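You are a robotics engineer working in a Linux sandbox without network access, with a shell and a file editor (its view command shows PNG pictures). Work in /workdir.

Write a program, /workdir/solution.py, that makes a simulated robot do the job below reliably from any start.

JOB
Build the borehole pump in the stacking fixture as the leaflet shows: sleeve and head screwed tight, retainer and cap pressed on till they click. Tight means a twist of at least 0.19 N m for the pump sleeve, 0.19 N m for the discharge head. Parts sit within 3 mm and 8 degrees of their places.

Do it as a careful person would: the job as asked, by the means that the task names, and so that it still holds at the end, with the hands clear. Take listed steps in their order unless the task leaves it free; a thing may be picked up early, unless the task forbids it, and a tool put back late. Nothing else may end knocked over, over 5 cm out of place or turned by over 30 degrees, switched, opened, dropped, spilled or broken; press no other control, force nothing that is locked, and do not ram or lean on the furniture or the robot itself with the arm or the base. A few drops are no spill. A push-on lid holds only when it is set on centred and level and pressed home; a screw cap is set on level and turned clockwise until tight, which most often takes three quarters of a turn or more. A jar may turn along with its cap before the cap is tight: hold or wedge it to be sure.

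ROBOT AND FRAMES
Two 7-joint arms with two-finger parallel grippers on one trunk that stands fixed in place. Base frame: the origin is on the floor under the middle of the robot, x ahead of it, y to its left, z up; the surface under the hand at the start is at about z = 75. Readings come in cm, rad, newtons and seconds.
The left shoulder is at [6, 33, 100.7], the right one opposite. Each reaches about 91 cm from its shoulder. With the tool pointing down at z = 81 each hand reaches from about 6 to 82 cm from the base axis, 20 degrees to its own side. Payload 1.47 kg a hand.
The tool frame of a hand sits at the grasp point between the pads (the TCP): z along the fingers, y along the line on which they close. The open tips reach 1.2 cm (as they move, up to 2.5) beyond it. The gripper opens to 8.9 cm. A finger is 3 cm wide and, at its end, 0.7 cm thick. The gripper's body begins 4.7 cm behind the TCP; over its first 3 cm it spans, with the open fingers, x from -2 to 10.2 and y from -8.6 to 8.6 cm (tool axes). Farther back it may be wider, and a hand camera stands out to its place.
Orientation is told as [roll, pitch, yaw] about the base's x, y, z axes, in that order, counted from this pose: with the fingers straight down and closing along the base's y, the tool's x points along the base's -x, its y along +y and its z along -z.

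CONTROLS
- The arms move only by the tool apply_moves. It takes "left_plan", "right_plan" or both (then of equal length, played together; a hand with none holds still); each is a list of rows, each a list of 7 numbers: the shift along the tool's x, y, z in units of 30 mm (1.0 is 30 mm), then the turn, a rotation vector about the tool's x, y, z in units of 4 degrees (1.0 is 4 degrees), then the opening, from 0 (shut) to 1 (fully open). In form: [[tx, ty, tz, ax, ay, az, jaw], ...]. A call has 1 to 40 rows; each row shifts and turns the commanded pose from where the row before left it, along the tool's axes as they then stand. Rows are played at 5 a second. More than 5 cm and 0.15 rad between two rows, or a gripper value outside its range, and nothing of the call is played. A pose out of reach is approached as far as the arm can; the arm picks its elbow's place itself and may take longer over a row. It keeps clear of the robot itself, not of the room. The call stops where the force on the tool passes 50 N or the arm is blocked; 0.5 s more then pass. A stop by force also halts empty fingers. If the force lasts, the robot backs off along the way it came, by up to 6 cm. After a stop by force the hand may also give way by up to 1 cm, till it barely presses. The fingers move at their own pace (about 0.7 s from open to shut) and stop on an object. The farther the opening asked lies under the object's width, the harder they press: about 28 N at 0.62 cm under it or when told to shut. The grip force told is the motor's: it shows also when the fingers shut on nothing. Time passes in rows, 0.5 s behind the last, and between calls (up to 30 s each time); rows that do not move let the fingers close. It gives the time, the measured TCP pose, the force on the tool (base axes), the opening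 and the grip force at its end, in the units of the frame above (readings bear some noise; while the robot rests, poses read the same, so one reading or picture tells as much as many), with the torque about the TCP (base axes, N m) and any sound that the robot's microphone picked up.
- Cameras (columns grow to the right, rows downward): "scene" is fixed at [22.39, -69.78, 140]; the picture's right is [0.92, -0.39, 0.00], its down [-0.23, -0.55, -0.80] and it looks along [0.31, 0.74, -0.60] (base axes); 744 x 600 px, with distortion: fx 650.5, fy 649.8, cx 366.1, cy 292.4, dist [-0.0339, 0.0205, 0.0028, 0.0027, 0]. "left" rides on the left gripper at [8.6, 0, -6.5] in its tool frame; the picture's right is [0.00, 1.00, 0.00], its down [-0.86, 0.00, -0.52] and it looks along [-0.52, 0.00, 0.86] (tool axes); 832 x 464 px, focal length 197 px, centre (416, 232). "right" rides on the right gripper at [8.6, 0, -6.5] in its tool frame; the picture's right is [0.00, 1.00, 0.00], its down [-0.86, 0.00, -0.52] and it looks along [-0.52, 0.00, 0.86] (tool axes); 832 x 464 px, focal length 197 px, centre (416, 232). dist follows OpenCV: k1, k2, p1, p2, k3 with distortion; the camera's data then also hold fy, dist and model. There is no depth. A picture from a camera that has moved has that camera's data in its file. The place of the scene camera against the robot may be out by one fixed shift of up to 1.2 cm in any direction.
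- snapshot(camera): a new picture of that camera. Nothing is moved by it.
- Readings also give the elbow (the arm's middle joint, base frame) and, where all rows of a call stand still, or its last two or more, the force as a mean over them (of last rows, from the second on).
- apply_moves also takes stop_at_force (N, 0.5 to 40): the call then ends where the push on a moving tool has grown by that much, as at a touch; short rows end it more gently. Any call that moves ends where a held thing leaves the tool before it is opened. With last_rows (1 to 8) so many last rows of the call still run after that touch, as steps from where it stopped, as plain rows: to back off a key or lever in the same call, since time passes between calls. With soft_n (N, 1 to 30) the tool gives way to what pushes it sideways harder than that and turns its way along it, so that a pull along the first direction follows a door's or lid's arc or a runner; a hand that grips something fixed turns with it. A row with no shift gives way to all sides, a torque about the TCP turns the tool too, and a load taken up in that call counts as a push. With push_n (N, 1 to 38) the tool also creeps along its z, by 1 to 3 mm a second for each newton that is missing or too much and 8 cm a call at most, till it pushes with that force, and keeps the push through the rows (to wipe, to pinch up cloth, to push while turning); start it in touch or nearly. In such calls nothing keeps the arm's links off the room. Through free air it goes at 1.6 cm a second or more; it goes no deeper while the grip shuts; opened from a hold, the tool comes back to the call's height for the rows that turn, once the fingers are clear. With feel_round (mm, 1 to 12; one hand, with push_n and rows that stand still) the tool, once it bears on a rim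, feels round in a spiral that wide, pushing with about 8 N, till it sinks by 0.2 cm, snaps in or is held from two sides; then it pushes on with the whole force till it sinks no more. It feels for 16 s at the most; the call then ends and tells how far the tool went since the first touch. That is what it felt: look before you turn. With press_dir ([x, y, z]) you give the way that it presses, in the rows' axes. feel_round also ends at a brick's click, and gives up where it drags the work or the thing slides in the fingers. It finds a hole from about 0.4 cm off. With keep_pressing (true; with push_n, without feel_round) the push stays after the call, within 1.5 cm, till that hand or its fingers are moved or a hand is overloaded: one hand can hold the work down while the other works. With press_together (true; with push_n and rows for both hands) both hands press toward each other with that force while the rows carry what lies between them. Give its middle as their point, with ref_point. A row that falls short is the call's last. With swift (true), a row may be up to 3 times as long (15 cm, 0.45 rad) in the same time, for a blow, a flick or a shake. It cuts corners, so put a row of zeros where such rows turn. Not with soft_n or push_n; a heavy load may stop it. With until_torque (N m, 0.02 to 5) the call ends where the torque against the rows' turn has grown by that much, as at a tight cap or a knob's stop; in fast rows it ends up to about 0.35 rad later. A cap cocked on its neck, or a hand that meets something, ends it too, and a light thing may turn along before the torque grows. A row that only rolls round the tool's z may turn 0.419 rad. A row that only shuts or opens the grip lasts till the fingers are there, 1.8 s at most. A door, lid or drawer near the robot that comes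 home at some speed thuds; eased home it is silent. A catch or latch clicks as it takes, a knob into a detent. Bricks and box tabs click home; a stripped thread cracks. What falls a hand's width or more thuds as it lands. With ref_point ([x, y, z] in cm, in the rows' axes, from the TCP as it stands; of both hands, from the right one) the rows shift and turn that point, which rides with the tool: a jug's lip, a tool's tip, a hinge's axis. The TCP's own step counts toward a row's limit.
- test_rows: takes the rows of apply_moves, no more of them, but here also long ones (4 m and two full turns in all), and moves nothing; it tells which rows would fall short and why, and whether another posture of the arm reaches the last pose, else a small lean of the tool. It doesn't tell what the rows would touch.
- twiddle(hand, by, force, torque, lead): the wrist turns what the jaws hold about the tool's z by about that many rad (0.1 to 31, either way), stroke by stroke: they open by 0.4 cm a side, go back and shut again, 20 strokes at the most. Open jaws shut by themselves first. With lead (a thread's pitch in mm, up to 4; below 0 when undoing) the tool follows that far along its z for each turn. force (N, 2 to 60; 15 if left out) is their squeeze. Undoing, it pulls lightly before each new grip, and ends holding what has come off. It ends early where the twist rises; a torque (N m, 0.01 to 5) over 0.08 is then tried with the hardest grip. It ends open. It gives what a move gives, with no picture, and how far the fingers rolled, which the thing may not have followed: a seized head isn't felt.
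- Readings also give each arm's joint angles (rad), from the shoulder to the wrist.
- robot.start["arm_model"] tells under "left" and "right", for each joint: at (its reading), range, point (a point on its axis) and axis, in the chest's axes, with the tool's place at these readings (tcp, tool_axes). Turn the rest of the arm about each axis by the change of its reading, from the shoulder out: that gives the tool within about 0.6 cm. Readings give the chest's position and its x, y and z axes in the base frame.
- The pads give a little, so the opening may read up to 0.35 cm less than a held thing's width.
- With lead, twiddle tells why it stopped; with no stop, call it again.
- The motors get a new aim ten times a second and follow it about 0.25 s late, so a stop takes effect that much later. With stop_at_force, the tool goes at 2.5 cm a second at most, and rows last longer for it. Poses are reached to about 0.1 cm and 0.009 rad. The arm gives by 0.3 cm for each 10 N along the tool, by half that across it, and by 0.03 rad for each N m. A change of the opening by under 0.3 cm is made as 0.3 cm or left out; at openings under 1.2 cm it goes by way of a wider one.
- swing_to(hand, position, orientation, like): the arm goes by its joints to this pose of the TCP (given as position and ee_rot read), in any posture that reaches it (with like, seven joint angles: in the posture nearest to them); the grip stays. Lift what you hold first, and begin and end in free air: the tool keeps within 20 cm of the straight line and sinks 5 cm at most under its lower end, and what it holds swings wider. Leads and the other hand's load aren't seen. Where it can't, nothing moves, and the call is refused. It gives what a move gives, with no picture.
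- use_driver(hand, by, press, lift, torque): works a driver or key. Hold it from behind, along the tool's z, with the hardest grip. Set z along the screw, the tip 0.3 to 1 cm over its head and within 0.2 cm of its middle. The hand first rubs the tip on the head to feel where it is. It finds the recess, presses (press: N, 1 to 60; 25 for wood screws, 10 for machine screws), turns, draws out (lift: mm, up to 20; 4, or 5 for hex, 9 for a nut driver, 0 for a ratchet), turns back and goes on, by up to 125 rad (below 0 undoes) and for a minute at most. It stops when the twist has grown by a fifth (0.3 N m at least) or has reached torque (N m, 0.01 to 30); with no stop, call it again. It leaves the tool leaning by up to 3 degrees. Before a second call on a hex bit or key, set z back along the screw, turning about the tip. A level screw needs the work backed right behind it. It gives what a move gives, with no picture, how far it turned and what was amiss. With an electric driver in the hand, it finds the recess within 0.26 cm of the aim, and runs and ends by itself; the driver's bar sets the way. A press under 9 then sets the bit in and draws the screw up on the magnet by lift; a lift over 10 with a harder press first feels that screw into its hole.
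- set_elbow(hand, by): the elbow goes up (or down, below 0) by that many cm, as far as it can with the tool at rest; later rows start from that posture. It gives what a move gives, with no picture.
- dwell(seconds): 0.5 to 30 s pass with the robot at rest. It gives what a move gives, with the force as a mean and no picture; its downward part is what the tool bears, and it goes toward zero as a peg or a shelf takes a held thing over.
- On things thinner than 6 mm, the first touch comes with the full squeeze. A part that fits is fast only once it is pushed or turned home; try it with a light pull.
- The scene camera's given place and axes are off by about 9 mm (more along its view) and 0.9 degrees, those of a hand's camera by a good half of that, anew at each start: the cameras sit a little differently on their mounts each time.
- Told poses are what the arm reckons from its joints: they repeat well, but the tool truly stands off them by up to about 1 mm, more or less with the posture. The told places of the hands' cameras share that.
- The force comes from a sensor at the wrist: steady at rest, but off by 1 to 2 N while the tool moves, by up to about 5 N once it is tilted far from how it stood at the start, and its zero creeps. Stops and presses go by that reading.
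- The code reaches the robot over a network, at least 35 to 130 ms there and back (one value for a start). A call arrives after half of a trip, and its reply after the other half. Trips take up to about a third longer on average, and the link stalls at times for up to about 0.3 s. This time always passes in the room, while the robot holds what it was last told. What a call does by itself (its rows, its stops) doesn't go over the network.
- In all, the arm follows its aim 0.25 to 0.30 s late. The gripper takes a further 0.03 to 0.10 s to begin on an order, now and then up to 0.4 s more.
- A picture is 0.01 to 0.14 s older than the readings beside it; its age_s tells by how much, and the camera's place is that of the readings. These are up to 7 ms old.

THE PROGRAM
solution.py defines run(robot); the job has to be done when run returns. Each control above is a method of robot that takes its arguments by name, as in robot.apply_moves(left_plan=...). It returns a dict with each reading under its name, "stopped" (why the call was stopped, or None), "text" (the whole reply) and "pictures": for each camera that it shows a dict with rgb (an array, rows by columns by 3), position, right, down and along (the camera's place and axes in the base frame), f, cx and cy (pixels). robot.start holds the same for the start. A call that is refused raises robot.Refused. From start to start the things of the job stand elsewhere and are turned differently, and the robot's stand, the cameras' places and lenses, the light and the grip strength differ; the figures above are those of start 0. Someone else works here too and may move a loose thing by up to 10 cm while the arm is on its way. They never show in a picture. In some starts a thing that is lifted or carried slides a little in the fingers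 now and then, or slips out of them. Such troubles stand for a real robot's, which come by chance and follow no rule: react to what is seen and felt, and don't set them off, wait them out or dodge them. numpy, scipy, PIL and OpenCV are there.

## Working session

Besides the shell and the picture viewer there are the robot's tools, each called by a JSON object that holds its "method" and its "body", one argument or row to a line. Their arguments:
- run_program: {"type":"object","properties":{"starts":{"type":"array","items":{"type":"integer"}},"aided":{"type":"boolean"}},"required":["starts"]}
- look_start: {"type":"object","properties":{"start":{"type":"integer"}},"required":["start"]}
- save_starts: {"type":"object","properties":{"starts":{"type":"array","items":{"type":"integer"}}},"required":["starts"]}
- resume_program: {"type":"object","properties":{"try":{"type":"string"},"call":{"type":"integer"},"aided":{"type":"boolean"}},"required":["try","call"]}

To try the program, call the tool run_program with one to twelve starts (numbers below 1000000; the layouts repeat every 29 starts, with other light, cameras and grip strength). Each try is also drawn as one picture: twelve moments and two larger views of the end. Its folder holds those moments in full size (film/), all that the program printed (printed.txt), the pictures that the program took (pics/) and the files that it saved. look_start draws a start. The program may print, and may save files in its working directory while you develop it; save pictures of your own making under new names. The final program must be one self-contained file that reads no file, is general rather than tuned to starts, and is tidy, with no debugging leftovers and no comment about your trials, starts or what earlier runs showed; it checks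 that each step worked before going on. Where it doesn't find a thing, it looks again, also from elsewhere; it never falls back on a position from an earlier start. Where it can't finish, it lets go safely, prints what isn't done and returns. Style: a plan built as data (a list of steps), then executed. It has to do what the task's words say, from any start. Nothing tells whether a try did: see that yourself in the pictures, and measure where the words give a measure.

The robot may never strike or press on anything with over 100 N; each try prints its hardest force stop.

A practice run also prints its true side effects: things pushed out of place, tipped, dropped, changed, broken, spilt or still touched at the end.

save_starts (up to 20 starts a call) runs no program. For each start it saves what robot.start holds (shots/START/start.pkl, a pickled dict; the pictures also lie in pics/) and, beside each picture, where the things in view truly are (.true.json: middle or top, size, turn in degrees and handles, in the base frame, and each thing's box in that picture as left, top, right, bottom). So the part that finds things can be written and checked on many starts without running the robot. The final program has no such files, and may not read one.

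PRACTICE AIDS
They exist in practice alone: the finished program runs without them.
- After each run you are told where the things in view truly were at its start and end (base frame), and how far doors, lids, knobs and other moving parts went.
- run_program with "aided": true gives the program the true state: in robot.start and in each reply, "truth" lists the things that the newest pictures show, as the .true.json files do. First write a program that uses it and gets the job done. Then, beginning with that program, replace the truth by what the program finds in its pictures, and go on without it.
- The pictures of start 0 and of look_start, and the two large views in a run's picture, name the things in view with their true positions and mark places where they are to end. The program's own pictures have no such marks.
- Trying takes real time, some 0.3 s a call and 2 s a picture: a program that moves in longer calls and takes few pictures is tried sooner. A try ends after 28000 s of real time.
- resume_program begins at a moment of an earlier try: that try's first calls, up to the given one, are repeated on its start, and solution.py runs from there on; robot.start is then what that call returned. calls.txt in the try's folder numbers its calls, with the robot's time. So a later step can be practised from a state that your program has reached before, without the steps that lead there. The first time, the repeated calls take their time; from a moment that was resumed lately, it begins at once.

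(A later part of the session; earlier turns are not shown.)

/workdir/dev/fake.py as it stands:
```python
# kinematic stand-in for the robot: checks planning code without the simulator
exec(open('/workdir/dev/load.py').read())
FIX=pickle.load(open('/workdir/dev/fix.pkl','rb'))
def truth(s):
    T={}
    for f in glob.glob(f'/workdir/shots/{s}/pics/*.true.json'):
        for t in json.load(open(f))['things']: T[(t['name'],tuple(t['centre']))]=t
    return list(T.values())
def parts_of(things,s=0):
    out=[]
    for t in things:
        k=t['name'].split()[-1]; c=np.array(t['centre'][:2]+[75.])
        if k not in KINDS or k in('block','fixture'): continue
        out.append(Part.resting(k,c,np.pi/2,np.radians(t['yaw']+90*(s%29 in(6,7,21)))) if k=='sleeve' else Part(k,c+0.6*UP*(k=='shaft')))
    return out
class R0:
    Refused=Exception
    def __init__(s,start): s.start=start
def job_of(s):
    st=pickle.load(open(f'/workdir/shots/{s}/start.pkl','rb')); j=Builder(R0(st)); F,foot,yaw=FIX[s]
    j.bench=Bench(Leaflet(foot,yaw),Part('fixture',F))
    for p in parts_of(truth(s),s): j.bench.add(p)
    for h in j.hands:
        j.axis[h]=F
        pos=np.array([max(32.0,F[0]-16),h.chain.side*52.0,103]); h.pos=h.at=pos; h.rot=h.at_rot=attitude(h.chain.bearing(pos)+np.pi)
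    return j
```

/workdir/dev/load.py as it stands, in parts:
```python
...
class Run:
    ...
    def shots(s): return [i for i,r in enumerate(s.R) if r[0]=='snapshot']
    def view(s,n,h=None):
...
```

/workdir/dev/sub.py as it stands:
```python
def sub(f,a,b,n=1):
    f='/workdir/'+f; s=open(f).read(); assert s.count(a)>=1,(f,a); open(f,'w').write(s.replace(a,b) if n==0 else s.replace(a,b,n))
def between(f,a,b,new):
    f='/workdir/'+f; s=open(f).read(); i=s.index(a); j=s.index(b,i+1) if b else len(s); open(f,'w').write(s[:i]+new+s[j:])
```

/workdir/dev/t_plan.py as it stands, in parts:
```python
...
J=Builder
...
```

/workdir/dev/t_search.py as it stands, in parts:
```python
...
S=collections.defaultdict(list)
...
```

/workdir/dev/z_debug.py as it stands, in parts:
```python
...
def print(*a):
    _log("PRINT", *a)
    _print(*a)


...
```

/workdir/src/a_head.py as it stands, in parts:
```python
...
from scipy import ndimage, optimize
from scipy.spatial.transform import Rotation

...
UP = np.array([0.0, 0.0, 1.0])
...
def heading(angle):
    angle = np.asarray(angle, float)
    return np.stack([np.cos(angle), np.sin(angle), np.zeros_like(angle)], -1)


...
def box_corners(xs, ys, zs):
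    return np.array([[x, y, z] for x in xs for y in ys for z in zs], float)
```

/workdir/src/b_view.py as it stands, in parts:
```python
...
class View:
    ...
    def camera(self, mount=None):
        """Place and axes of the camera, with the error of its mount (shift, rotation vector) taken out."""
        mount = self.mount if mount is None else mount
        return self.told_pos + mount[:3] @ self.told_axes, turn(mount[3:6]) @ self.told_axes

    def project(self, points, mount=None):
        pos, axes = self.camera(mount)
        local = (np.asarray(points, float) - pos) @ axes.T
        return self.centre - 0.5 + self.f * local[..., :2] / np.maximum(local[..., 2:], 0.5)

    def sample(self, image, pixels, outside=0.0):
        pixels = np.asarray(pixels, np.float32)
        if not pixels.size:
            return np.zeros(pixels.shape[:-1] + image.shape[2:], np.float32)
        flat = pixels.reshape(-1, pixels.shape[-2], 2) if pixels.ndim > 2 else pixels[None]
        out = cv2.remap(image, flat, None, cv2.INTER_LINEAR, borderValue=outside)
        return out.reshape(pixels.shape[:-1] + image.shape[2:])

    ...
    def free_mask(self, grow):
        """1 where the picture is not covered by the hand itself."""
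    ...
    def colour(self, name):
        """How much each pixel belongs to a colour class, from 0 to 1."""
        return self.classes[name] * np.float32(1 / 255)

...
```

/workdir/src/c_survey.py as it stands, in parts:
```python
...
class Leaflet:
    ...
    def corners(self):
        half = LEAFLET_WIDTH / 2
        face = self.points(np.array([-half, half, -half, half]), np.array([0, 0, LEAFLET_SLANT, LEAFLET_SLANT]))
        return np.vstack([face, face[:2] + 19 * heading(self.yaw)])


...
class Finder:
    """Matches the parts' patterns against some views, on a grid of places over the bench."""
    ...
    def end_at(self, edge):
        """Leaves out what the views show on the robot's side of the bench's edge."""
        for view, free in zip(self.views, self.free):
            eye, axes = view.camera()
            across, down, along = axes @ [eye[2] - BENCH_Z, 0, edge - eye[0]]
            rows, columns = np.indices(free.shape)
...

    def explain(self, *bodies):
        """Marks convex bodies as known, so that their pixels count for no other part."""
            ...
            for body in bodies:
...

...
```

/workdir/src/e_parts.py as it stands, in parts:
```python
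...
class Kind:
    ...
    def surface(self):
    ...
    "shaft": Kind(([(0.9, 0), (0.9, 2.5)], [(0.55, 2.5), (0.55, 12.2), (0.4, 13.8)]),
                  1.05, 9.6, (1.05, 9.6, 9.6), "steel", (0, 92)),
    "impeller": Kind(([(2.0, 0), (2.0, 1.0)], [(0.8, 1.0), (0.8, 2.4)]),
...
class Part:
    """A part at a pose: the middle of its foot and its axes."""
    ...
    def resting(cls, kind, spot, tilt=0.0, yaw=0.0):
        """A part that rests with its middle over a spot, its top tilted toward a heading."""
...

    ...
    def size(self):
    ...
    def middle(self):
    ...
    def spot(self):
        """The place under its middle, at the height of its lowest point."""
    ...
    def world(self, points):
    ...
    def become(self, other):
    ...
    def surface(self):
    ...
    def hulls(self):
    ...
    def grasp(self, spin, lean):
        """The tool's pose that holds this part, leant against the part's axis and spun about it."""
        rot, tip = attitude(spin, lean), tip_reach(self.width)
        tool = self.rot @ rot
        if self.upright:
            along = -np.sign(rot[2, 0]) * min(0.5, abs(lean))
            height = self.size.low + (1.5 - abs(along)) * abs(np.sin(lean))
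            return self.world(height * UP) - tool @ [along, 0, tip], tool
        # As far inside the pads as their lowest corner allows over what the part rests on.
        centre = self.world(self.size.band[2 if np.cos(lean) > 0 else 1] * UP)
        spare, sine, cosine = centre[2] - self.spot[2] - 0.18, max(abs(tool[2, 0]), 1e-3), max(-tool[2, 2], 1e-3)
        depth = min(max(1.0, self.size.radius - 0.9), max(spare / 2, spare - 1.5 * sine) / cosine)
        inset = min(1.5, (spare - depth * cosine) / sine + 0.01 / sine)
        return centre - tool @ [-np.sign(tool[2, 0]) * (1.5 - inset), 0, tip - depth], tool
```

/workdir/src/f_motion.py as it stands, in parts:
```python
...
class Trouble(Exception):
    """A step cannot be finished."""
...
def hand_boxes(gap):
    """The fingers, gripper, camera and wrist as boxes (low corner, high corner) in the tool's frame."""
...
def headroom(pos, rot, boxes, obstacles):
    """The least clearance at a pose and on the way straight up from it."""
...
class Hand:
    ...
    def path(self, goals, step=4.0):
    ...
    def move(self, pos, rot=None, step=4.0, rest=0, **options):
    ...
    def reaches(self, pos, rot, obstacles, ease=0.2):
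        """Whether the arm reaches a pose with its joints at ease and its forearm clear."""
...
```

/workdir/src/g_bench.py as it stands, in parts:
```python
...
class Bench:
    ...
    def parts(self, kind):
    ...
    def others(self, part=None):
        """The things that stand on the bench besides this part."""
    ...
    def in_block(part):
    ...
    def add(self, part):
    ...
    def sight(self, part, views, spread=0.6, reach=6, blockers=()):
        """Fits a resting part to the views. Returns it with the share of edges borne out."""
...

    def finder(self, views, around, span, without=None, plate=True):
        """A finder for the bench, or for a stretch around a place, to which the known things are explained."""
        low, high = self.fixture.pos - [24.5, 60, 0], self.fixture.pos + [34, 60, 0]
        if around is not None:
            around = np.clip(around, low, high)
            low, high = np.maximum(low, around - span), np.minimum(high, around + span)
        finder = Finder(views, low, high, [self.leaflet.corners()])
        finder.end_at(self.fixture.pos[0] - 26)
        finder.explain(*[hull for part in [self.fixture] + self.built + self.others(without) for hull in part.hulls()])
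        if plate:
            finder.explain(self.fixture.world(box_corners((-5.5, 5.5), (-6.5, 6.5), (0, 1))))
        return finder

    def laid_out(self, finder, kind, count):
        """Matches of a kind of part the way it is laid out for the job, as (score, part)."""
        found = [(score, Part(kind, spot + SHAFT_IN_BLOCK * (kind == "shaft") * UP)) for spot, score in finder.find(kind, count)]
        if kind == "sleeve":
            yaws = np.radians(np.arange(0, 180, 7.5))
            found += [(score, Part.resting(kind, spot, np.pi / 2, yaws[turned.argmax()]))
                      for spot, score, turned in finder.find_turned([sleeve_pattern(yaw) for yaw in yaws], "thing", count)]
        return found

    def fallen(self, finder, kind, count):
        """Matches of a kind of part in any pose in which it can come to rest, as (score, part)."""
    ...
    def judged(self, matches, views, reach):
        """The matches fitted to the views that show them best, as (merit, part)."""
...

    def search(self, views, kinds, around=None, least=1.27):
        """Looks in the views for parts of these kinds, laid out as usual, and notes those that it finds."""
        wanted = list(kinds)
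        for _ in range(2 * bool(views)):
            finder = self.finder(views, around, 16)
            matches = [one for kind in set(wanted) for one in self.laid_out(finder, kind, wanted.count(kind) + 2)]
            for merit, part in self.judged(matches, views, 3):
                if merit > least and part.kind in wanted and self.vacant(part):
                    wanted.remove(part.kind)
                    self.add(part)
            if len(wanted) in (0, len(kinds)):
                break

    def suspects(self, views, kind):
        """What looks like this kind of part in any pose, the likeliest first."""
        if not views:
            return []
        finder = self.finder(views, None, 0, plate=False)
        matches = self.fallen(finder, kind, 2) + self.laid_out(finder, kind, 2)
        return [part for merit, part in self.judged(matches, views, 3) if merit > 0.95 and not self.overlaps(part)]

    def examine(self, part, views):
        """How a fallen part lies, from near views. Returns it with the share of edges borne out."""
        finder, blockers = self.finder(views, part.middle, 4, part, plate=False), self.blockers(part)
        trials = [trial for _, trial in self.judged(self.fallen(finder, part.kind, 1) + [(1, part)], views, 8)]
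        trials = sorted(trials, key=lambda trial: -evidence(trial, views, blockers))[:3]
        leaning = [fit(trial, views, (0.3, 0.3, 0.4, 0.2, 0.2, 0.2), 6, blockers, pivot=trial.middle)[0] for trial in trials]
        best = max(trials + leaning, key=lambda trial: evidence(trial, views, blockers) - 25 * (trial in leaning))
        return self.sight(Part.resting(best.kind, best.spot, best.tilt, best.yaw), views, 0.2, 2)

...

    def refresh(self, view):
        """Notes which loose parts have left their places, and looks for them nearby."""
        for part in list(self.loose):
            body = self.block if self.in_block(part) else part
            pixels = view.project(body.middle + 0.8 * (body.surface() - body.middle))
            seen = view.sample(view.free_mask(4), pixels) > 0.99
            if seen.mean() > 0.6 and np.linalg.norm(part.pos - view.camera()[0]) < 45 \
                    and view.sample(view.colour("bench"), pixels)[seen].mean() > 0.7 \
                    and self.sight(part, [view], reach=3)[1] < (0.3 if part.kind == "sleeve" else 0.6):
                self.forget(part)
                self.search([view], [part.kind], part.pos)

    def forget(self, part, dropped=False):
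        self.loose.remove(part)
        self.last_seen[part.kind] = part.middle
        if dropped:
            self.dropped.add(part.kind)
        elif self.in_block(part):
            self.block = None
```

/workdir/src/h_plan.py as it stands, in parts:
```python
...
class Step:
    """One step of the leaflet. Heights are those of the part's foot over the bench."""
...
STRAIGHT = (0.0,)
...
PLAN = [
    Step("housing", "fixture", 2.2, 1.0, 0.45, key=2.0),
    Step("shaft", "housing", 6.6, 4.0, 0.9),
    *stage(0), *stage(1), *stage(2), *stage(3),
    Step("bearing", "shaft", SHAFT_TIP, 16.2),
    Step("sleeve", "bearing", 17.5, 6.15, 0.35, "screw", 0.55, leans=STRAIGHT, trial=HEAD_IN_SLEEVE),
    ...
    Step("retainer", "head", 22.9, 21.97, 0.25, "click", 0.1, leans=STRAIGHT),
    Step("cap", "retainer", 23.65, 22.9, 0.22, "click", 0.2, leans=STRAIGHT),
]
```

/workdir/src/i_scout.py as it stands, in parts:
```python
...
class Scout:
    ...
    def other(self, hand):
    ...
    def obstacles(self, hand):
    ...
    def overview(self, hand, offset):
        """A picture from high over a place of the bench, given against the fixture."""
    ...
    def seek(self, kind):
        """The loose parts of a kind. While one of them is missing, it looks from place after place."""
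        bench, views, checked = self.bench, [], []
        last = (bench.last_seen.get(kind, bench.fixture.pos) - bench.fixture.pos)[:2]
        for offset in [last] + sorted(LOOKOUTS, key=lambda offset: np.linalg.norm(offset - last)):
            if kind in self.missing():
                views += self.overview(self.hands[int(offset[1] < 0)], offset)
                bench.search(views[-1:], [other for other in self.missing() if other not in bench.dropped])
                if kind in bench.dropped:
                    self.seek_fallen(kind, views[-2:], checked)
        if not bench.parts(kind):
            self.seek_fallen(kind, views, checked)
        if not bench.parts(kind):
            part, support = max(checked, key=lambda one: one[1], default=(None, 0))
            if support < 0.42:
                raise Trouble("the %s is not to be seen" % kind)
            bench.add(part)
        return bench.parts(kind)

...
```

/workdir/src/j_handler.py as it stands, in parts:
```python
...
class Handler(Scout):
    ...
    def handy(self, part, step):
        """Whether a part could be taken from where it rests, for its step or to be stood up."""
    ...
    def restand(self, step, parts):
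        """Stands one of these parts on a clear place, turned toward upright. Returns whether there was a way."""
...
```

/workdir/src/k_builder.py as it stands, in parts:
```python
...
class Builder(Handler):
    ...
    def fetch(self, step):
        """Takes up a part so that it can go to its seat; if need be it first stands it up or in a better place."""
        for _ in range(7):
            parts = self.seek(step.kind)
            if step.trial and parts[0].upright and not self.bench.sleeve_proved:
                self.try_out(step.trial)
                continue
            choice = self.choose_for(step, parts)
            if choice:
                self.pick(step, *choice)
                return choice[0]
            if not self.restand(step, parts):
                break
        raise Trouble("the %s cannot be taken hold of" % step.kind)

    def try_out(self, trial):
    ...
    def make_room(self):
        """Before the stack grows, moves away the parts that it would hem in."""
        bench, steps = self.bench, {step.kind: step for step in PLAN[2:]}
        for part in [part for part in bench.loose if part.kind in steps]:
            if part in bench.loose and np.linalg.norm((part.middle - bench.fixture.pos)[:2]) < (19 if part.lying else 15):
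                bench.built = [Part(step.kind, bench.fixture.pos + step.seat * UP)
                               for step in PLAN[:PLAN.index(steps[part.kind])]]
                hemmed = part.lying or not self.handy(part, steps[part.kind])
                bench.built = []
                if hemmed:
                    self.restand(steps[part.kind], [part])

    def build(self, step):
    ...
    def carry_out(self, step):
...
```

View /workdir/view/a.png

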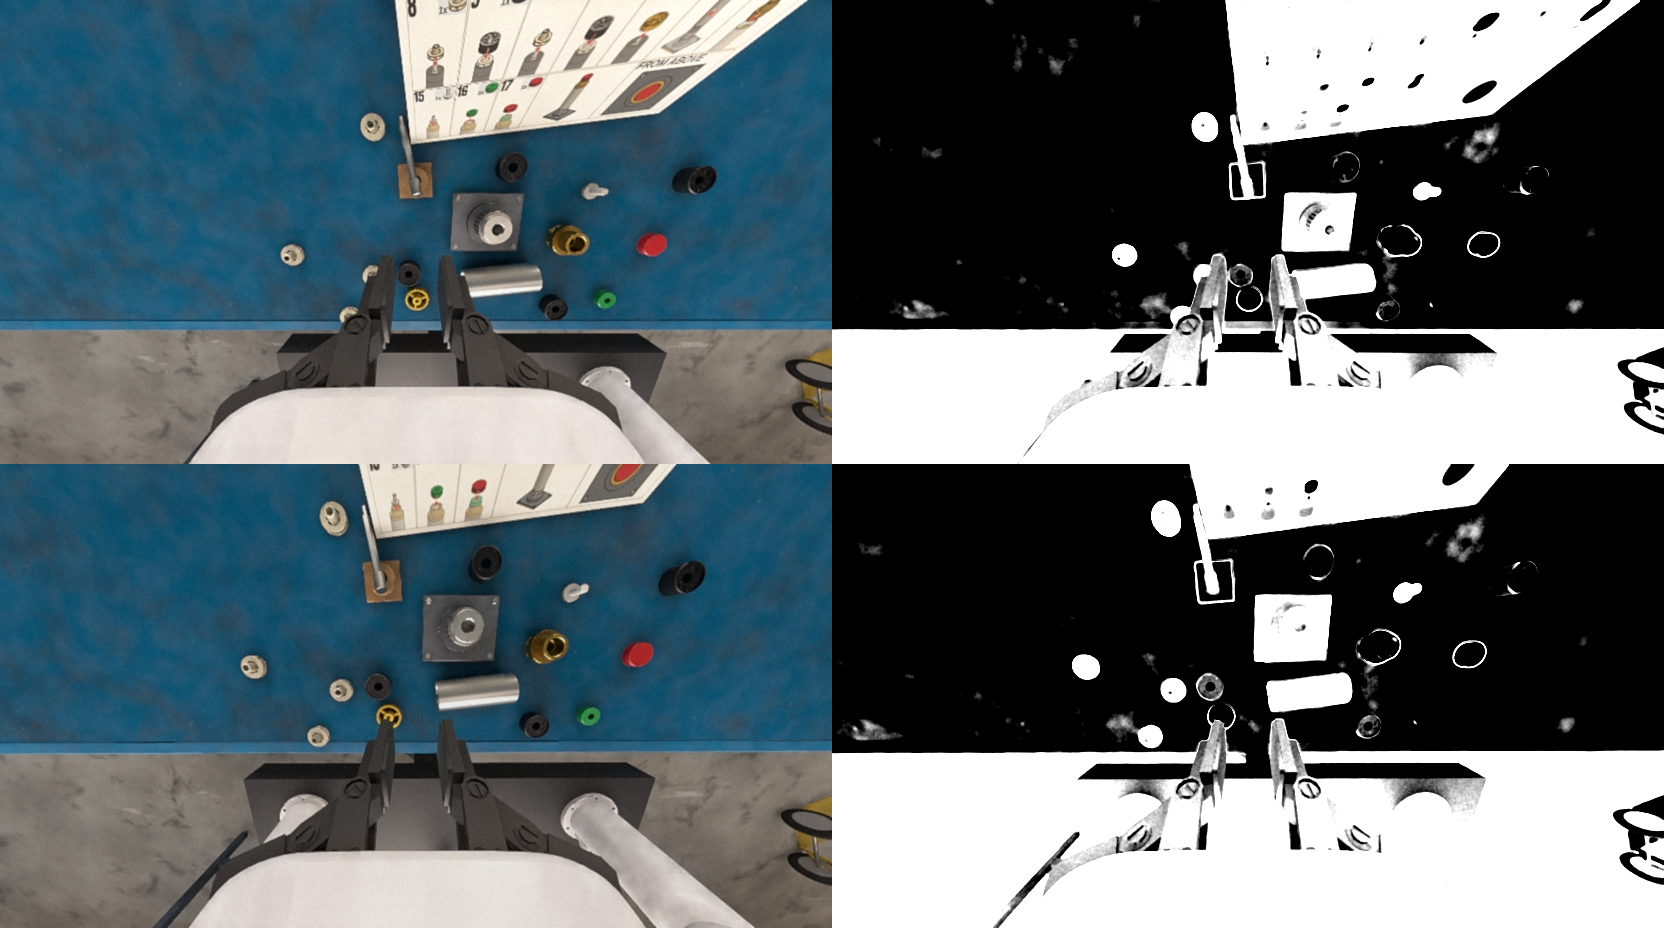

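```bash
cd /workdir && cp -r src /tmp/src_020 && cat > /tmp/e.py <<'E'
exec(open('dev/sub.py').read())
sub('src/e_parts.py','"steel", (0, 92)),','"steel", (0, 92, 103, 80)),')
between('src/g_bench.py','    def finder(self','    def laid_out(','''    def finder(self, views, around, span, fallen=None):
        """A finder for the bench, or for a stretch around a place, to which the known things are explained.

        fallen: the kind of a part that has fallen. It may lie on the fixture's plate, a shaft also on its block.
        """
        low, high = self.fixture.pos - [24, 60, 0], self.fixture.pos + [34, 60, 0]
        if around is not None:
            around = np.clip(around, low, high)
            low, high = np.maximum(low, around - span), np.minimum(high, around + span)
        finder = Finder(views, low, high, [self.leaflet.corners()])
        finder.end_at(self.fixture.pos[0] - 24.5)
        known = [self.fixture] + self.built + (self.loose if fallen == "shaft" else self.others())
        finder.explain(*[hull for part in known for hull in part.hulls()])
        if fallen is None:
            finder.explain(self.fixture.world(box_corners((-5.5, 5.5), (-6.5, 6.5), (0, 1))))
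        return finder

''')
sub('src/g_bench.py','self.finder(views, None, 0, plate=False)','self.finder(views, None, 0, kind)')
sub('src/g_bench.py','self.finder(views, part.middle, 4, part, plate=False)','self.finder(views, part.middle, 4, part.kind)')
E
cat dev/sub.py; python3 /tmp/e.py; sed -n '/def finder/,/def fallen/p' src/g_bench.py
cat > /tmp/a.py <<'E'
exec(open('dev/fake.py').read())
r=Run('020_start9'); j=job_of(9); b=j.bench
for k in ('housing','shaft'): b.loose.remove(b.parts(k)[0])
b.built=[Part('housing',b.fixture.pos+UP)]
show=lambda p:"%s %s tilt %.0f yaw %.0f"%(p.kind,p.spot.round(1),np.degrees(p.tilt),np.degrees(p.yaw))
print([ (t['name'],t['centre'],t['yaw']) for t in r.view(178).truth if 'sleeve' in t['name']], show(b.parts('sleeve')[0]))
for ns in ((178,),(178,191),(191,)):
    t=time.time(); vs=[r.view(n) for n in ns]
    f=b.finder(vs,None,0,'shaft')
    for m,p in b.judged(b.fallen(f,'shaft',2)+b.laid_out(f,'shaft',2),vs,3)[:6]: print(ns,round(m,2),show(p))
    print(time.time()-t)
E
python3 /tmp/a.py
```

```text
def sub(f,a,b,n=1):
    f='/workdir/'+f; s=open(f).read(); assert s.count(a)>=1,(f,a); open(f,'w').write(s.replace(a,b) if n==0 else s.replace(a,b,n))
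def between(f,a,b,new):
    f='/workdir/'+f; s=open(f).read(); i=s.index(a); j=s.index(b,i+1) if b else len(s); open(f,'w').write(s[:i]+new+s[j:])
    def finder(self, views, around, span, fallen=None):
        """A finder for the bench, or for a stretch around a place, to which the known things are explained.

        fallen: the kind of a part that has fallen. It may lie on the fixture's plate, a shaft also on its block.
        """
        low, high = self.fixture.pos - [24, 60, 0], self.fixture.pos + [34, 60, 0]
        if around is not None:
            around = np.clip(around, low, high)
            low, high = np.maximum(low, around - span), np.minimum(high, around + span)
        finder = Finder(views, low, high, [self.leaflet.corners()])
        finder.end_at(self.fixture.pos[0] - 24.5)
        known = [self.fixture] + self.built + (self.loose if fallen == "shaft" else self.others())
        finder.explain(*[hull for part in known for hull in part.hulls()])
        if fallen is None:
            finder.explain(self.fixture.world(box_corners((-5.5, 5.5), (-6.5, 6.5), (0, 1))))
        return finder

    def laid_out(self, finder, kind, count):
        """Matches of a kind of part the way it is laid out for the job, as (score, part)."""
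        found = [(score, Part(kind, spot + SHAFT_IN_BLOCK * (kind == "shaft") * UP)) for spot, score in finder.find(kind, count)]
        if kind == "sleeve":
            yaws = np.radians(np.arange(0, 180, 7.5))
            found += [(score, Part.resting(kind, spot, np.pi / 2, yaws[turned.argmax()]))
                      for spot, score, turned in finder.find_turned([sleeve_pattern(yaw) for yaw in yaws], "thing", count)]
        return found

    def fallen(self, finder, kind, count):
[('pump sleeve', [37.1, -2.8, 77.7], -173.0)] sleeve [39.5 -2.5 75. ] tilt 90 yaw 97
(178,) 1.72 shaft [34.5 -5.4 75. ] tilt 92 yaw 96
(178,) 1.69 shaft [34.2 -4.5 75. ] tilt 80 yaw -77
(178,) 1.63 shaft [34.  -4.5 75. ] tilt 103 yaw -91
(178,) 1.63 shaft [55.  13.2 75. ] tilt 0 yaw 0
(178,) 1.63 shaft [59.3 14.2 75. ] tilt 103 yaw 13
(178,) 1.61 shaft [35.1 -4.2 75. ] tilt 103 yaw 101
3.750919818878174
(178, 191) 1.54 shaft [34.6 -5.3 75. ] tilt 92 yaw -84
(178, 191) 1.53 shaft [60.  14.4 75. ] tilt 103 yaw 12
(178, 191) 1.53 shaft [34.9 -3.3 75. ] tilt 103 yaw 102
(178, 191) 1.51 shaft [34.8 -2.8 75. ] tilt 103 yaw -88
(178, 191) 1.5 shaft [34.9 -3.  75. ] tilt 80 yaw 95
(178, 191) 1.49 shaft [61.1 14.7 75. ] tilt 92 yaw 10
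6.784298658370972
(191,) 1.7 shaft [60.2 14.5 75. ] tilt 103 yaw 11
(191,) 1.67 shaft [60.6 14.7 75. ] tilt 92 yaw 9
(191,) 1.65 shaft [34.9 -3.5 75. ] tilt 80 yaw -80
(191,) 1.6 shaft [34.8 -3.  75. ] tilt 80 yaw 94
(191,) 1.59 shaft [34.8 -3.3 75. ] tilt 103 yaw 100
(191,) 1.59 shaft [34.7 -5.3 75. ] tilt 92 yaw -84
3.5639712810516357
```

```bash
cd /workdir && cat > /tmp/e.py <<'E'
exec(open('dev/sub.py').read())
between('src/g_bench.py','    def refresh(self','    def forget(','''    def refresh(self, view):
        """Notes which loose parts have left their places, wholly or in part, and looks for them nearby."""
        for part in list(self.loose):
            body = self.block if self.in_block(part) else part
            pixels = view.project(body.middle + 0.8 * (body.surface() - body.middle))
            seen = view.sample(view.free_mask(4), pixels) > 0.99
            if seen.mean() < 0.6 or np.linalg.norm(part.pos - view.camera()[0]) > 45:
                continue
            bare, count = view.sample(view.colour("bench"), pixels)[seen].mean(), len(self.loose)
            if bare > 0.25 and self.sight(part, [view], reach=3)[1] < (0.3 if part.kind == "sleeve" else 0.6):
                self.forget(part)
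                self.search([view], [part.kind], part.pos, 16 if bare > 0.7 else 4)
                if bare <= 0.7 and len(self.loose) < count:
                    self.add(part)

''')
sub('src/g_bench.py','def search(self, views, kinds, around=None, least=1.27):','def search(self, views, kinds, around=None, span=16):')
sub('src/g_bench.py','finder = self.finder(views, around, 16)','finder = self.finder(views, around, span)')
sub('src/g_bench.py','if merit > least and','if merit > 1.27 and')
sub('src/i_scout.py','''                views += self.overview(self.hands[int(offset[1] < 0)], offset)
                bench.search(''','''                for view in self.overview(self.hands[int(offset[1] < 0)], offset):
                    views.append(view)
                    bench.refresh(view)
                bench.search(''')
E
python3 /tmp/e.py; grep -n "least" src/*.py | head; cat dev/t_search.py | head -40
cat > /tmp/b.py <<'E'
# how refresh behaves on recorded views, with the bench as the truth had it at that picture
exec(open('dev/fake.py').read())
import random
random.seed(1)
tot=0;chg=0;t0=time.time()
for run in sorted(glob.glob('runs/019_*'))+sorted(glob.glob('runs/018_*')):
    name=os.path.basename(run); s=int(name.split('start')[1])
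    if not os.path.exists(run+'/replies.pkl'): continue
    r=Run(name); S=[n for n in r.shots() if n>30]
    for n in S[:3]:
        j=job_of(s); b=j.bench; v=r.view(n)
        if any(np.linalg.norm(np.array(t['centre'][:2])-p.middle[:2])>0.5 for t in v.truth for p in b.loose if t['name'].endswith(p.kind) and p.kind not in('impeller','diffuser')): continue
        for p in b.loose: p.pos=p.pos+np.r_[np.random.normal(0,0.15,2),0]
        before=list(b.loose); calls=[]
        f=b.forget; b.forget=lambda p,*a,**k:(calls.append(p),f(p,*a,**k))
        b.refresh(v); tot+=1
        for p in calls:
            new=[q for q in b.loose if q not in before and q.kind==p.kind]
            print(name,n,p.kind,p.middle[:2].round(1),'kept' if p in b.loose else [q.middle[:2].round(1) for q in new])
print(tot,time.time()-t0)
E
python3 /tmp/b.py
```

```text
src/c_survey.py:61:    """Pairs of points around a body of which at least one shows what lies beside it, from any side."""
src/d_fit.py:148:        amounts = optimize.least_squares(residuals, amounts, diff_step=None, max_nfev=20).x
src/d_fit.py:181:        state = optimize.least_squares(residuals, state, x_scale=np.r_[spreads, 1, 1, 0.05], max_nfev=30).x
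src/f_motion.py:101:    """The least distance between boxes that ride with the tool and the obstacle points."""
src/f_motion.py:108:    """The least clearance at a pose and on the way straight up from it."""
src/j_handler.py:28:    """The least tilt at which the hand can let its load go on the bench, so that it rights itself or lies."""
exec(open('/workdir/dev/fake.py').read())
import collections
S=collections.defaultdict(list)
_c=Bench.candidates
def cand(self,f,kind,n):
    out=_c(self,f,kind,n)
    for m,p in out:
        e=min([np.linalg.norm((q.middle-p.middle)[:2]) for q in T if q.kind==kind] or [99])
        if ROUND.get(kind,0)==0: S[kind,e<1.5].append(m)
        if e>1.5 and m>0.95: MSG.append(f'false {kind} {p.middle[:2].round(0)} {m:.2f}')
    ROUND[kind]=1
    return out
Bench.candidates=cand
for path in sys.argv[1:]:
    A=Run(path); st=A.R[0][2]; n=int(path.split('start')[1]); t0=time.time(); MSG=[]; ROUND={}
    M={'left':np.zeros(6),'right':np.zeros(6)}; A.M=M
    first=[int(l[1:].split()[0]) for l in A.log if 'search 16' in l][0]
    starts=[A.view(0,h) for h in ('left','right')]; vs=[A.view(i) for i in A.shots() if i<=first]
    lf,q=find_leaflet(starts); F=Finder(starts,(30,-25),(80,35),[lf.corners()]).find('fixture')[0][0]
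    F=np.mean([calibrate(M[h],Part('fixture',F),[v for v in starts+vs if v.hand==h])[0].pos for h in M],0)
    T=parts_of(truth(n%29),n); b=Bench(lf,Part('fixture',F)); b.search(vs,[s.kind for s in PLAN])
    for q in T:
        e=min([np.linalg.norm((q.middle-p.middle)[:2]) for p in b.loose if p.kind==q.kind] or [99])
        if e>0.7: MSG.append(f'MISS {q.kind} {q.middle[:2].round(0)} {e:.1f}')
    print(path,len(vs),'%.0fs'%(time.time()-t0),MSG)
for k in KINDS:
    if S[k,True]: print(k,'true',np.percentile(S[k,True],[0,50,100]).round(2),'false max',np.round(max(S[k,False] or [0]),2))
019_start13 33 diffuser [49.9 -4.3] [array([49.9, -4.6])]
23 4.020265102386475
```

```bash
cd /workdir && cat > /tmp/e.py <<'E'
exec(open('dev/sub.py').read())
sub('src/g_bench.py','''                if bare <= 0.7 and len(self.loose) < count:
                    self.add(part)
''','''                if bare <= 0.7:
                    part.become(self.loose.pop() if len(self.loose) == count else part)
                    self.add(part)
''')
sub('src/k_builder.py','''        for _ in range(7):
            parts = self.seek(step.kind)''','''        for _ in range(9):
            parts = self.seek(step.kind)''')
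sub('src/k_builder.py','''            if not self.restand(step, parts):
                break
        raise Trouble("the %s cannot be taken hold of" % step.kind)
''','''            if not (self.restand(step, parts) or self.clear_around(parts[0])):
                break
        raise Trouble("the %s cannot be taken hold of" % step.kind)

    def clear_around(self, part):
        """Moves away the nearest of the loose parts that hem this one in. Returns whether there was one to move."""
        gaps = {other: cdist(other.surface(), part.surface()).min() for other in self.bench.loose
                if other is not part and not self.bench.in_block(other)}
        return any(self.restand(STEP_OF[other.kind], [other]) for other in sorted(gaps, key=gaps.get) if gaps[other] < 7)
''')
sub('src/k_builder.py','''        bench, steps = self.bench, {step.kind: step for step in PLAN[2:]}
        for part in [part for part in bench.loose if part.kind in steps]:
            if part in bench.loose and np.linalg.norm((part.middle - bench.fixture.pos)[:2]) < (19 if part.lying else 15):
                bench.built = [Part(step.kind, bench.fixture.pos + step.seat * UP)
                               for step in PLAN[:PLAN.index(steps[part.kind])]]
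                hemmed = part.lying or not self.handy(part, steps[part.kind])
                bench.built = []
                if hemmed:
                    self.restand(steps[part.kind], [part])
''','''        bench = self.bench
        for part in [part for part in bench.loose if part.kind not in ("housing", "shaft")]:
            step, distance = STEP_OF[part.kind], np.linalg.norm((part.middle - bench.fixture.pos)[:2])
            if part in bench.loose and distance < (19 if part.lying else 15):
                bench.built = [Part(done.kind, bench.fixture.pos + done.seat * UP) for done in PLAN[:PLAN.index(step)]]
                hemmed = part.lying or not self.handy(part, step)
                bench.built = []
                if hemmed:
                    self.restand(step, [part])
''')
sub('src/h_plan.py','''"click", 0.2, leans=STRAIGHT),
]
''','''"click", 0.2, leans=STRAIGHT),
]
STEP_OF = {step.kind: step for step in PLAN}    # the last step for each kind of part
''')
sub('src/a_head.py','from scipy.spatial.transform import Rotation','from scipy.spatial.distance import cdist\nfrom scipy.spatial.transform import Rotation')
E
python3 /tmp/e.py; cat dev/drops.py dev/x_drop.py | head -80; cat dev/t_plan.py; cat dev/plan_all.sh
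```

```text
exec(open('/workdir/dev/load.py').read())
def drops(run='016'):
    out=[]
    for d in sorted(glob.glob('/workdir/runs/%s_start*'%run)):
        r=Run(d.split('/')[-1])
        for l in r.log:
            m=re.match(r'\[(\d+) .*DROP (\w+) .* tilt (\S+) went \S+ (\[.*?\])',l)
            if m: out.append(dict(run=r,n=int(m[1]),kind=m[2],tilt=float(m[3]),centre=np.array(eval(m[4])),close=[]))
            m=re.match(r'\[(\d+) .*CLOSE',l)
            if m: out[-1]['close'].append(int(m[1]))
    return out

def _run(robot):
    job = Job(robot); job.survey()
    rng = np.random.default_rng(int(job.bench.fixture.pos.sum() * 1000))
    natural = int(job.bench.leaflet.foot[1] * 100) % 3 == 0
    kinds = ["cap", "retainer", "bearing", "diffuser", "impeller", "poppet", "head", "housing", "shaft", "diffuser", "impeller"]
    done = []
    for kind in kinds:
        try:
            parts = [p for p in job.bench.parts(kind) if p not in done]
            choice = job.choose(parts, (0.0, -0.26), lambda hand, load: job.free_spot(hand, load) is not None) if parts else None
            if not choice: continue
            job.pick(*choice); hand = choice[0]
            spot, spin = job.free_spot(hand, hand.load)
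            height = rng.uniform(8, 20)
            pos, rot = job.pose_for(hand.load, spot + (height + 4 * (not natural)) * UP, spin)
            if not natural:
                for lean in (rng.uniform(1.0, 1.9), 1.2, 0.9, 0.6):
                    r = attitude(job.hands[hand is job.hands[1]].chain.bearing(pos) + np.pi + 0.0, -lean)
                    if hand.reaches(pos, r, job.bench.fixed): rot = r; break
            job.travel(hand, pos + [-4, 0, 0], rot)
            hand.load = None; hand.opening = hand.gap + 2
            hand.move(pos + [4, 0, 0], step=3, rest=6)
            job.travel(hand, spot + [-8, 0, 30], attitude(hand.chain.bearing(spot) + np.pi, -0.2))
            truth = [t for t in robot.snapshot(camera=hand.name)["truth"] if t["name"].endswith(kind)]
            known = [p.pos[:2] for p in job.bench.parts(kind)]
            truth = [t for t in truth if all(np.linalg.norm(k - t["centre"][:2]) > 1.5 for k in known)]
            if not truth:
                _log("DROP", kind, natural, "h %.0f" % height, "gone"); continue
            t = truth[0]; c = np.array(t["centre"])
            _log("DROP", kind, natural, "h %.0f" % height, "tilt", t.get("tilt"), "went %.1f" % np.linalg.norm((c - spot)[:2]), t["centre"], t["foot_top_z"])
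            if c[2] < 74: continue
            part = Part(kind, np.r_[c[:2], 75]) if kind != "shaft" else Part.lying(kind, np.r_[c[:2], 75], np.radians(t["yaw"]))
            job.bench.loose.append(part); done.append(part)
            for twist in (2.3, 4.0):
                pose = job.vantage(hand, c, 17, 0.95, 0.0, twist + np.radians([0, 20, -20, 40, -40]))
                if pose:
                    job.travel(hand, *pose); job.look(hand); _log("CLOSE", kind, t["centre"])
        except (Setback, Trouble) as e:
            _log("skip", kind, e); job.active.load = None; job.active.grip(8)
exec(open('/workdir/dev/fake.py').read())
def play(self,poses,**o):
    assert len(poses)
    for p,r in poses[::3]:
        if self.chain.solve(p,r,0.02) is None: BAD.append(p.round(0).tolist()); break
    ROWS[0]+=len(poses)
    self.pos,self.rot=poses[-1]; self.at,self.at_rot=poses[-1]
    if self.load is not None and self.held().spot[2]<75: self.pos=self.at=self.at+(75-self.held().spot[2])*UP
Hand.play=play; Hand.raise_elbow=lambda s:None
def grip(self,o): self.opening=o; self.gap=o if o>0 else self.want
Hand.grip=grip
J=Builder
J.look=lambda s,h:None; J.confirm=lambda *a,**k:None; J.check_load=lambda *a:None; Bench.refresh=lambda *a:None
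J.sight_mouth=lambda s,h,st,v:s.base(h,st)+st.entry*UP
foot_angle=lambda *a:0.3; bore_angle=lambda *a:0.2
fit=lambda b,*a,**k:(b,1)
J.screw=J.click=J.release
J.height_of_load=lambda s,h:h.errand.seat-0.5*FLIP*h.errand.on_bench
_pick=J.pick
def pick(s,st,h,p,spin,lean):
    h.want=p.width; MSG.append(f'{p.kind[:3]}{h.name[0].upper()}'+(f'{np.degrees(lean):.0f}' if lean else '')); _pick(s,st,h,p,spin,lean)
J.pick=pick
_sd=J.set_down
def sd(s,h,*a): _sd(s,h,*a); MSG.append('v%d,%d'%tuple((s.bench.loose[-1].spot-s.bench.fixture.pos)[:2]))
J.set_down=sd
_van=J.glance
def van(*a):
    o=_van(*a)
    if not o: MSG.append('(novantage)')
    return o
J.glance=van
_low=J.lower
J.lower=lambda s,h,st:_low(s,h,st[:-1]+[(np.r_[st[-1][0][:2],75+h.errand.seat],0.12)])
FLIP=1
_pr=print
def print(*a,**k):
    if a[0]=='Trying again:': MSG.append('<%s>'%a[1])
    else: _pr(*a,**k)
def plan(s):
    global MSG,BAD,ROWS
    j=job_of(s); j.active=j.hands[0]; MSG=[]; BAD=[]; ROWS=[0]; t0=time.time()
    for k in j.missing(): MSG.append('no-'+k)
    J.seek=lambda s,k:s.bench.parts(k)
    try:
        for st in PLAN:
            if j.bench.parts(st.kind): j.carry_out(st)
            else: j.bench.built.append(Part(st.kind,j.bench.fixture.pos+st.seat*UP))
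        j.park(j.active)
    except (Trouble,Setback) as e: MSG.append('!!! '+str(e))
    print(s,' '.join(MSG),BAD[:2] or '',ROWS[0],'%.0fs'%(time.time()-t0),flush=True)
    return j
if __name__=='__main__':
    for s in (map(int,sys.argv[1:]) if len(sys.argv)>1 else range(29)): plan(s)
#!/bin/bash
cd /workdir; export OMP_NUM_THREADS=1
timeout 560 python3 dev/t_plan.py $(seq 0 2 28) > /tmp/p0.txt 2>&1 & timeout 560 python3 dev/t_plan.py $(seq 1 2 27) > /tmp/p1.txt 2>&1; wait
grep -A12 Traceback /tmp/p0.txt /tmp/p1.txt -h | tail -8
cat /tmp/p0.txt /tmp/p1.txt | grep '^[0-9]' | sort -n | sed -E 's/(imp|dif)[LR](-34)? //g; s/(hou|sha|bea|pop|ret|cap)[LR] //g' | cut -c1-260
```

```bash
cd /workdir && sed -i 's/(1.05, 9.6, 9.6), "steel"/(1.05, 6.0, 9.6), "steel"/' src/e_parts.py && cat > /tmp/c.py <<'E'
__name__='x'
exec(open('/workdir/dev/t_plan.py').read())
J.seek=lambda s,k:s.bench.parts(k)
rng=np.random.default_rng(int(sys.argv[1]))
cases=[(9,12.,103)]*(sys.argv[1]=='0')+[(int(rng.integers(29)),rng.uniform(0,360),(103,103,92,80)[i%4]) for i in range(12)]
for s,yaw,tilt in cases:
    j=job_of(s); j.active=j.hands[0]; MSG=[]; BAD=[]; ROWS=[0]; t0=time.time(); b=j.bench
    if not b.parts('shaft') or not b.parts('housing'): continue
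    for k in ('housing','shaft'): b.loose.remove(b.parts(k)[0])
    b.built=[Part('housing',b.fixture.pos+UP)]
    y=np.radians(yaw); p=Part.resting('shaft',b.block.pos+heading(y)*{103:4.6,92:11,80:-4.6}[tilt],np.radians(tilt),y)
    if cdist(p.surface(),np.vstack([b.fixed]+[q.surface() for q in b.loose])).min()<0.5 or p.middle[0]<b.fixture.pos[0]-22: continue
    b.add(p)
    try: j.carry_out(PLAN[1])
    except (Trouble,Setback) as e: MSG.append('!!! '+str(e))
    print(s,round(yaw),tilt,(p.spot-b.fixture.pos).round(0),' '.join(MSG),BAD[:2] or '','%.0fs'%(time.time()-t0),flush=True)
E
export OMP_NUM_THREADS=1; (timeout 500 python3 /tmp/c.py 0 > /tmp/c0.txt 2>&1 & timeout 500 python3 /tmp/c.py 1 > /tmp/c1.txt 2>&1; wait); cat /tmp/c0.txt /tmp/c1.txt
```

```text
9 12 103 [12. 15.  0.] impL v1,28 !!! the shaft cannot be taken hold of  3s
Traceback (most recent call last):
  File "/tmp/c.py", line 14, in <module>
    try: j.carry_out(PLAN[1])
         ~~~~~~~~~~~^^^^^^^^^
  File "<string>", line 1992, in carry_out
  File "<string>", line 1987, in build
  File "<string>", line 1900, in release
  File "<string>", line 506, in borne_out
AttributeError: 'NoneType' object has no attribute 'sample'
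Traceback (most recent call last):
  File "/tmp/c.py", line 14, in <module>
    try: j.carry_out(PLAN[1])
         ~~~~~~~~~~~^^^^^^^^^
  File "<string>", line 1992, in carry_out
  File "<string>", line 1987, in build
  File "<string>", line 1900, in release
  File "<string>", line 506, in borne_out
AttributeError: 'NoneType' object has no attribute 'sample'
```

```bash
cd /workdir && sed -i 's/^fit=lambda b,\*a,\*\*k:(b,1)/fit=lambda b,*a,**k:(b,1); borne_out=lambda *a:True/' dev/t_plan.py && export OMP_NUM_THREADS=1; (timeout 500 python3 /tmp/c.py 0 > /tmp/c0.txt 2>&1 & timeout 500 python3 /tmp/c.py 1 > /tmp/c1.txt 2>&1; wait); cat /tmp/c0.txt /tmp/c1.txt
```

```text
9 12 103 [12. 15.  0.] impL v1,28 !!! the shaft cannot be taken hold of  3s
24 97 103 [ 6. 16.  0.] shaL-74  2s
2 293 92 [14.  6.  0.] !!! the shaft cannot be taken hold of  2s
0 329 80 [-1. 21.  0.] impL v1,34 beaL v-9,14 !!! the shaft cannot be taken hold of  4s
16 294 92 [10.  7.  0.] shaL-90  1s
27 1 80 [ 3. 17.  0.] impL v-3,30 impL v-17,34 difL v-13,22 !!! the shaft cannot be taken hold of  5s
5 195 80 [12. 22.  0.] beaL v-3,16 !!! the shaft cannot be taken hold of  2s
23 112 92 [ 2. 26.  0.] shaL33 v-7,16 shaL  1s
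7 147 103 [ 6. 18.  0.] shaR-74  1s
24 198 103 [ 2. 10.  0.] shaL-90  1s
0 194 80 [ 8. 20.  0.] !!! the shaft cannot be taken hold of  1s
9 109 103 [ 6. 18.  0.] shaL-74  2s
3 48 92 [ 8. 28.  0.] shaL-74  1s
```

```bash
cd /workdir && cat > /tmp/e.py <<'E'
exec(open('dev/sub.py').read())
sub('src/e_parts.py','(1.05, 6.0, 9.6)','(1.05, 4.2, 9.6)')
sub('src/e_parts.py','self.size.band[2 if np.cos(lean) > 0 else 1] * UP','np.interp(np.cos(lean), (-0.5, 0), self.size.band[1:]) * UP')
E
python3 /tmp/e.py; export OMP_NUM_THREADS=1; (timeout 500 python3 /tmp/c.py 0 > /tmp/c0.txt 2>&1 & timeout 500 python3 /tmp/c.py 1 > /tmp/c1.txt 2>&1; wait); cat /tmp/c0.txt /tmp/c1.txt
cat > /tmp/d.py <<'E'
exec(open('/workdir/dev/fake.py').read())
for s,yaw,tilt in ((9,12,103),(2,293,92),(0,194,80),(27,1,80)):
    j=job_of(s); b=j.bench
    for k in ('housing','shaft'): b.loose.remove(b.parts(k)[0])
    b.built=[Part('housing',b.fixture.pos+UP)]
    y=np.radians(yaw); p=Part.resting('shaft',b.block.pos+heading(y)*{103:4.6,92:11,80:-4.6}[tilt],np.radians(tilt),y)
    for lean in sorted(p.tilt+np.array(Step.leans)):
        out=[]
        for spin in (0,np.pi):
            for sg in (1,-1):
                pos,rot=p.grasp(spin,sg*lean)
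                if rot[2,2]>-0.2: continue
                B=hand_boxes(3.05)
                out.append('%.1f/%.1f/%.1f %s'%(headroom(pos,rot,B,b.fixed),headroom(pos,rot,B,b.block.surface()),headroom(pos,rot,B,b.obstacles(p)),[int(bool(h.reaches(pos,rot,b.obstacles(p)))) for h in j.hands]))
        print(s,round(lean,2),out)
E
python3 /tmp/d.py
```

```text
9 12 103 [12. 15.  0.] impL v1,28 !!! the shaft cannot be taken hold of  3s
24 97 103 [ 6. 16.  0.] shaL-74  2s
2 293 92 [14.  6.  0.] !!! the shaft cannot be taken hold of  2s
0 329 80 [-1. 21.  0.] impL v1,34 beaL v-9,14 !!! the shaft cannot be taken hold of  4s
16 294 92 [10.  7.  0.] shaL-90  1s
27 1 80 [ 3. 17.  0.] impL v-3,30 impL v-17,34 difL v-13,22 !!! the shaft cannot be taken hold of  6s
5 195 80 [12. 22.  0.] beaL v-3,16 !!! the shaft cannot be taken hold of  2s
23 112 92 [ 2. 26.  0.] shaL33 v-7,16 shaL  1s
7 147 103 [ 6. 18.  0.] shaR-74  1s
24 198 103 [ 2. 10.  0.] shaL-90  1s
0 194 80 [ 8. 20.  0.] !!! the shaft cannot be taken hold of  1s
9 109 103 [ 6. 18.  0.] shaL-74  2s
3 48 92 [ 8. 28.  0.] shaL-74  1s
9 1.05 ['-4.9/2.0/-4.9 [0, 0]', '-4.9/2.0/-4.9 [0, 0]']
9 1.28 ['-4.7/1.8/-4.7 [0, 0]', '-4.7/1.8/-4.7 [1, 0]']
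9 1.54 ['-1.3/1.7/-1.3 [0, 0]', '-1.3/1.7/-1.3 [1, 0]']
9 1.8 ['0.3/0.3/0.3 [0, 0]', '-0.0/0.3/-0.0 [1, 1]']
9 2.06 ['2.7/-0.0/-0.0 [0, 0]', '1.7/-0.0/-0.0 [1, 1]']
9 2.32 ['3.1/-0.2/-0.2 [0, 0]', '3.1/-0.2/-0.2 [0, 1]']
2 0.86 ['-4.9/4.0/-4.9 [0, 0]', '-4.9/4.0/-4.9 [0, 0]']
2 1.09 ['-4.4/4.0/-4.4 [1, 1]', '-4.4/4.0/-4.4 [1, 1]']
2 1.35 ['-2.0/4.0/-2.0 [1, 1]', '-2.0/4.0/-2.0 [1, 1]']
2 1.61 ['-1.7/4.0/-1.7 [1, 1]', '-1.7/4.0/-1.7 [1, 1]']
2 1.87 ['-1.2/2.7/-1.2 [1, 1]', '-1.3/4.0/-1.3 [1, 1]']
2 2.13 ['-0.5/0.6/-0.5 [1, 0]', '-0.5/3.1/-0.5 [1, 0]']
0 0.65 ['4.0/-0.3/-0.3 [0, 1]', '4.0/-0.3/-0.3 [0, 0]']
0 0.88 ['4.0/-0.3/-0.3 [0, 1]', '4.0/-0.3/-0.3 [0, 0]']
0 1.14 ['4.0/-0.2/-0.2 [0, 0]', '4.0/-0.2/-0.2 [0, 0]']
0 1.4 ['4.0/-0.2/-0.2 [1, 0]', '4.0/-0.2/-0.2 [0, 0]']
0 1.66 ['0.7/0.1/0.1 [1, 0]', '4.0/0.1/0.1 [0, 0]']
0 1.92 ['-1.3/1.0/-1.3 [1, 0]', '-1.3/1.0/-1.3 [0, 0]']
27 0.65 ['-4.4/-0.3/-4.4 [0, 0]', '-4.4/-0.3/-4.4 [0, 0]']
27 0.88 ['1.7/-0.2/-0.2 [0, 0]', '-1.4/-0.2/-1.4 [0, 0]']
27 1.14 ['4.0/-0.1/-0.1 [0, 0]', '0.6/-0.1/-0.1 [1, 0]']
27 1.4 ['4.0/-0.1/-0.1 [0, 0]', '3.0/-0.1/-0.1 [1, 0]']
27 1.66 ['4.0/0.1/0.1 [0, 0]', '4.0/0.1/0.1 [1, 0]']
27 1.92 ['4.0/1.0/0.3 [0, 0]', '4.0/1.0/1.0 [0, 0]']
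```

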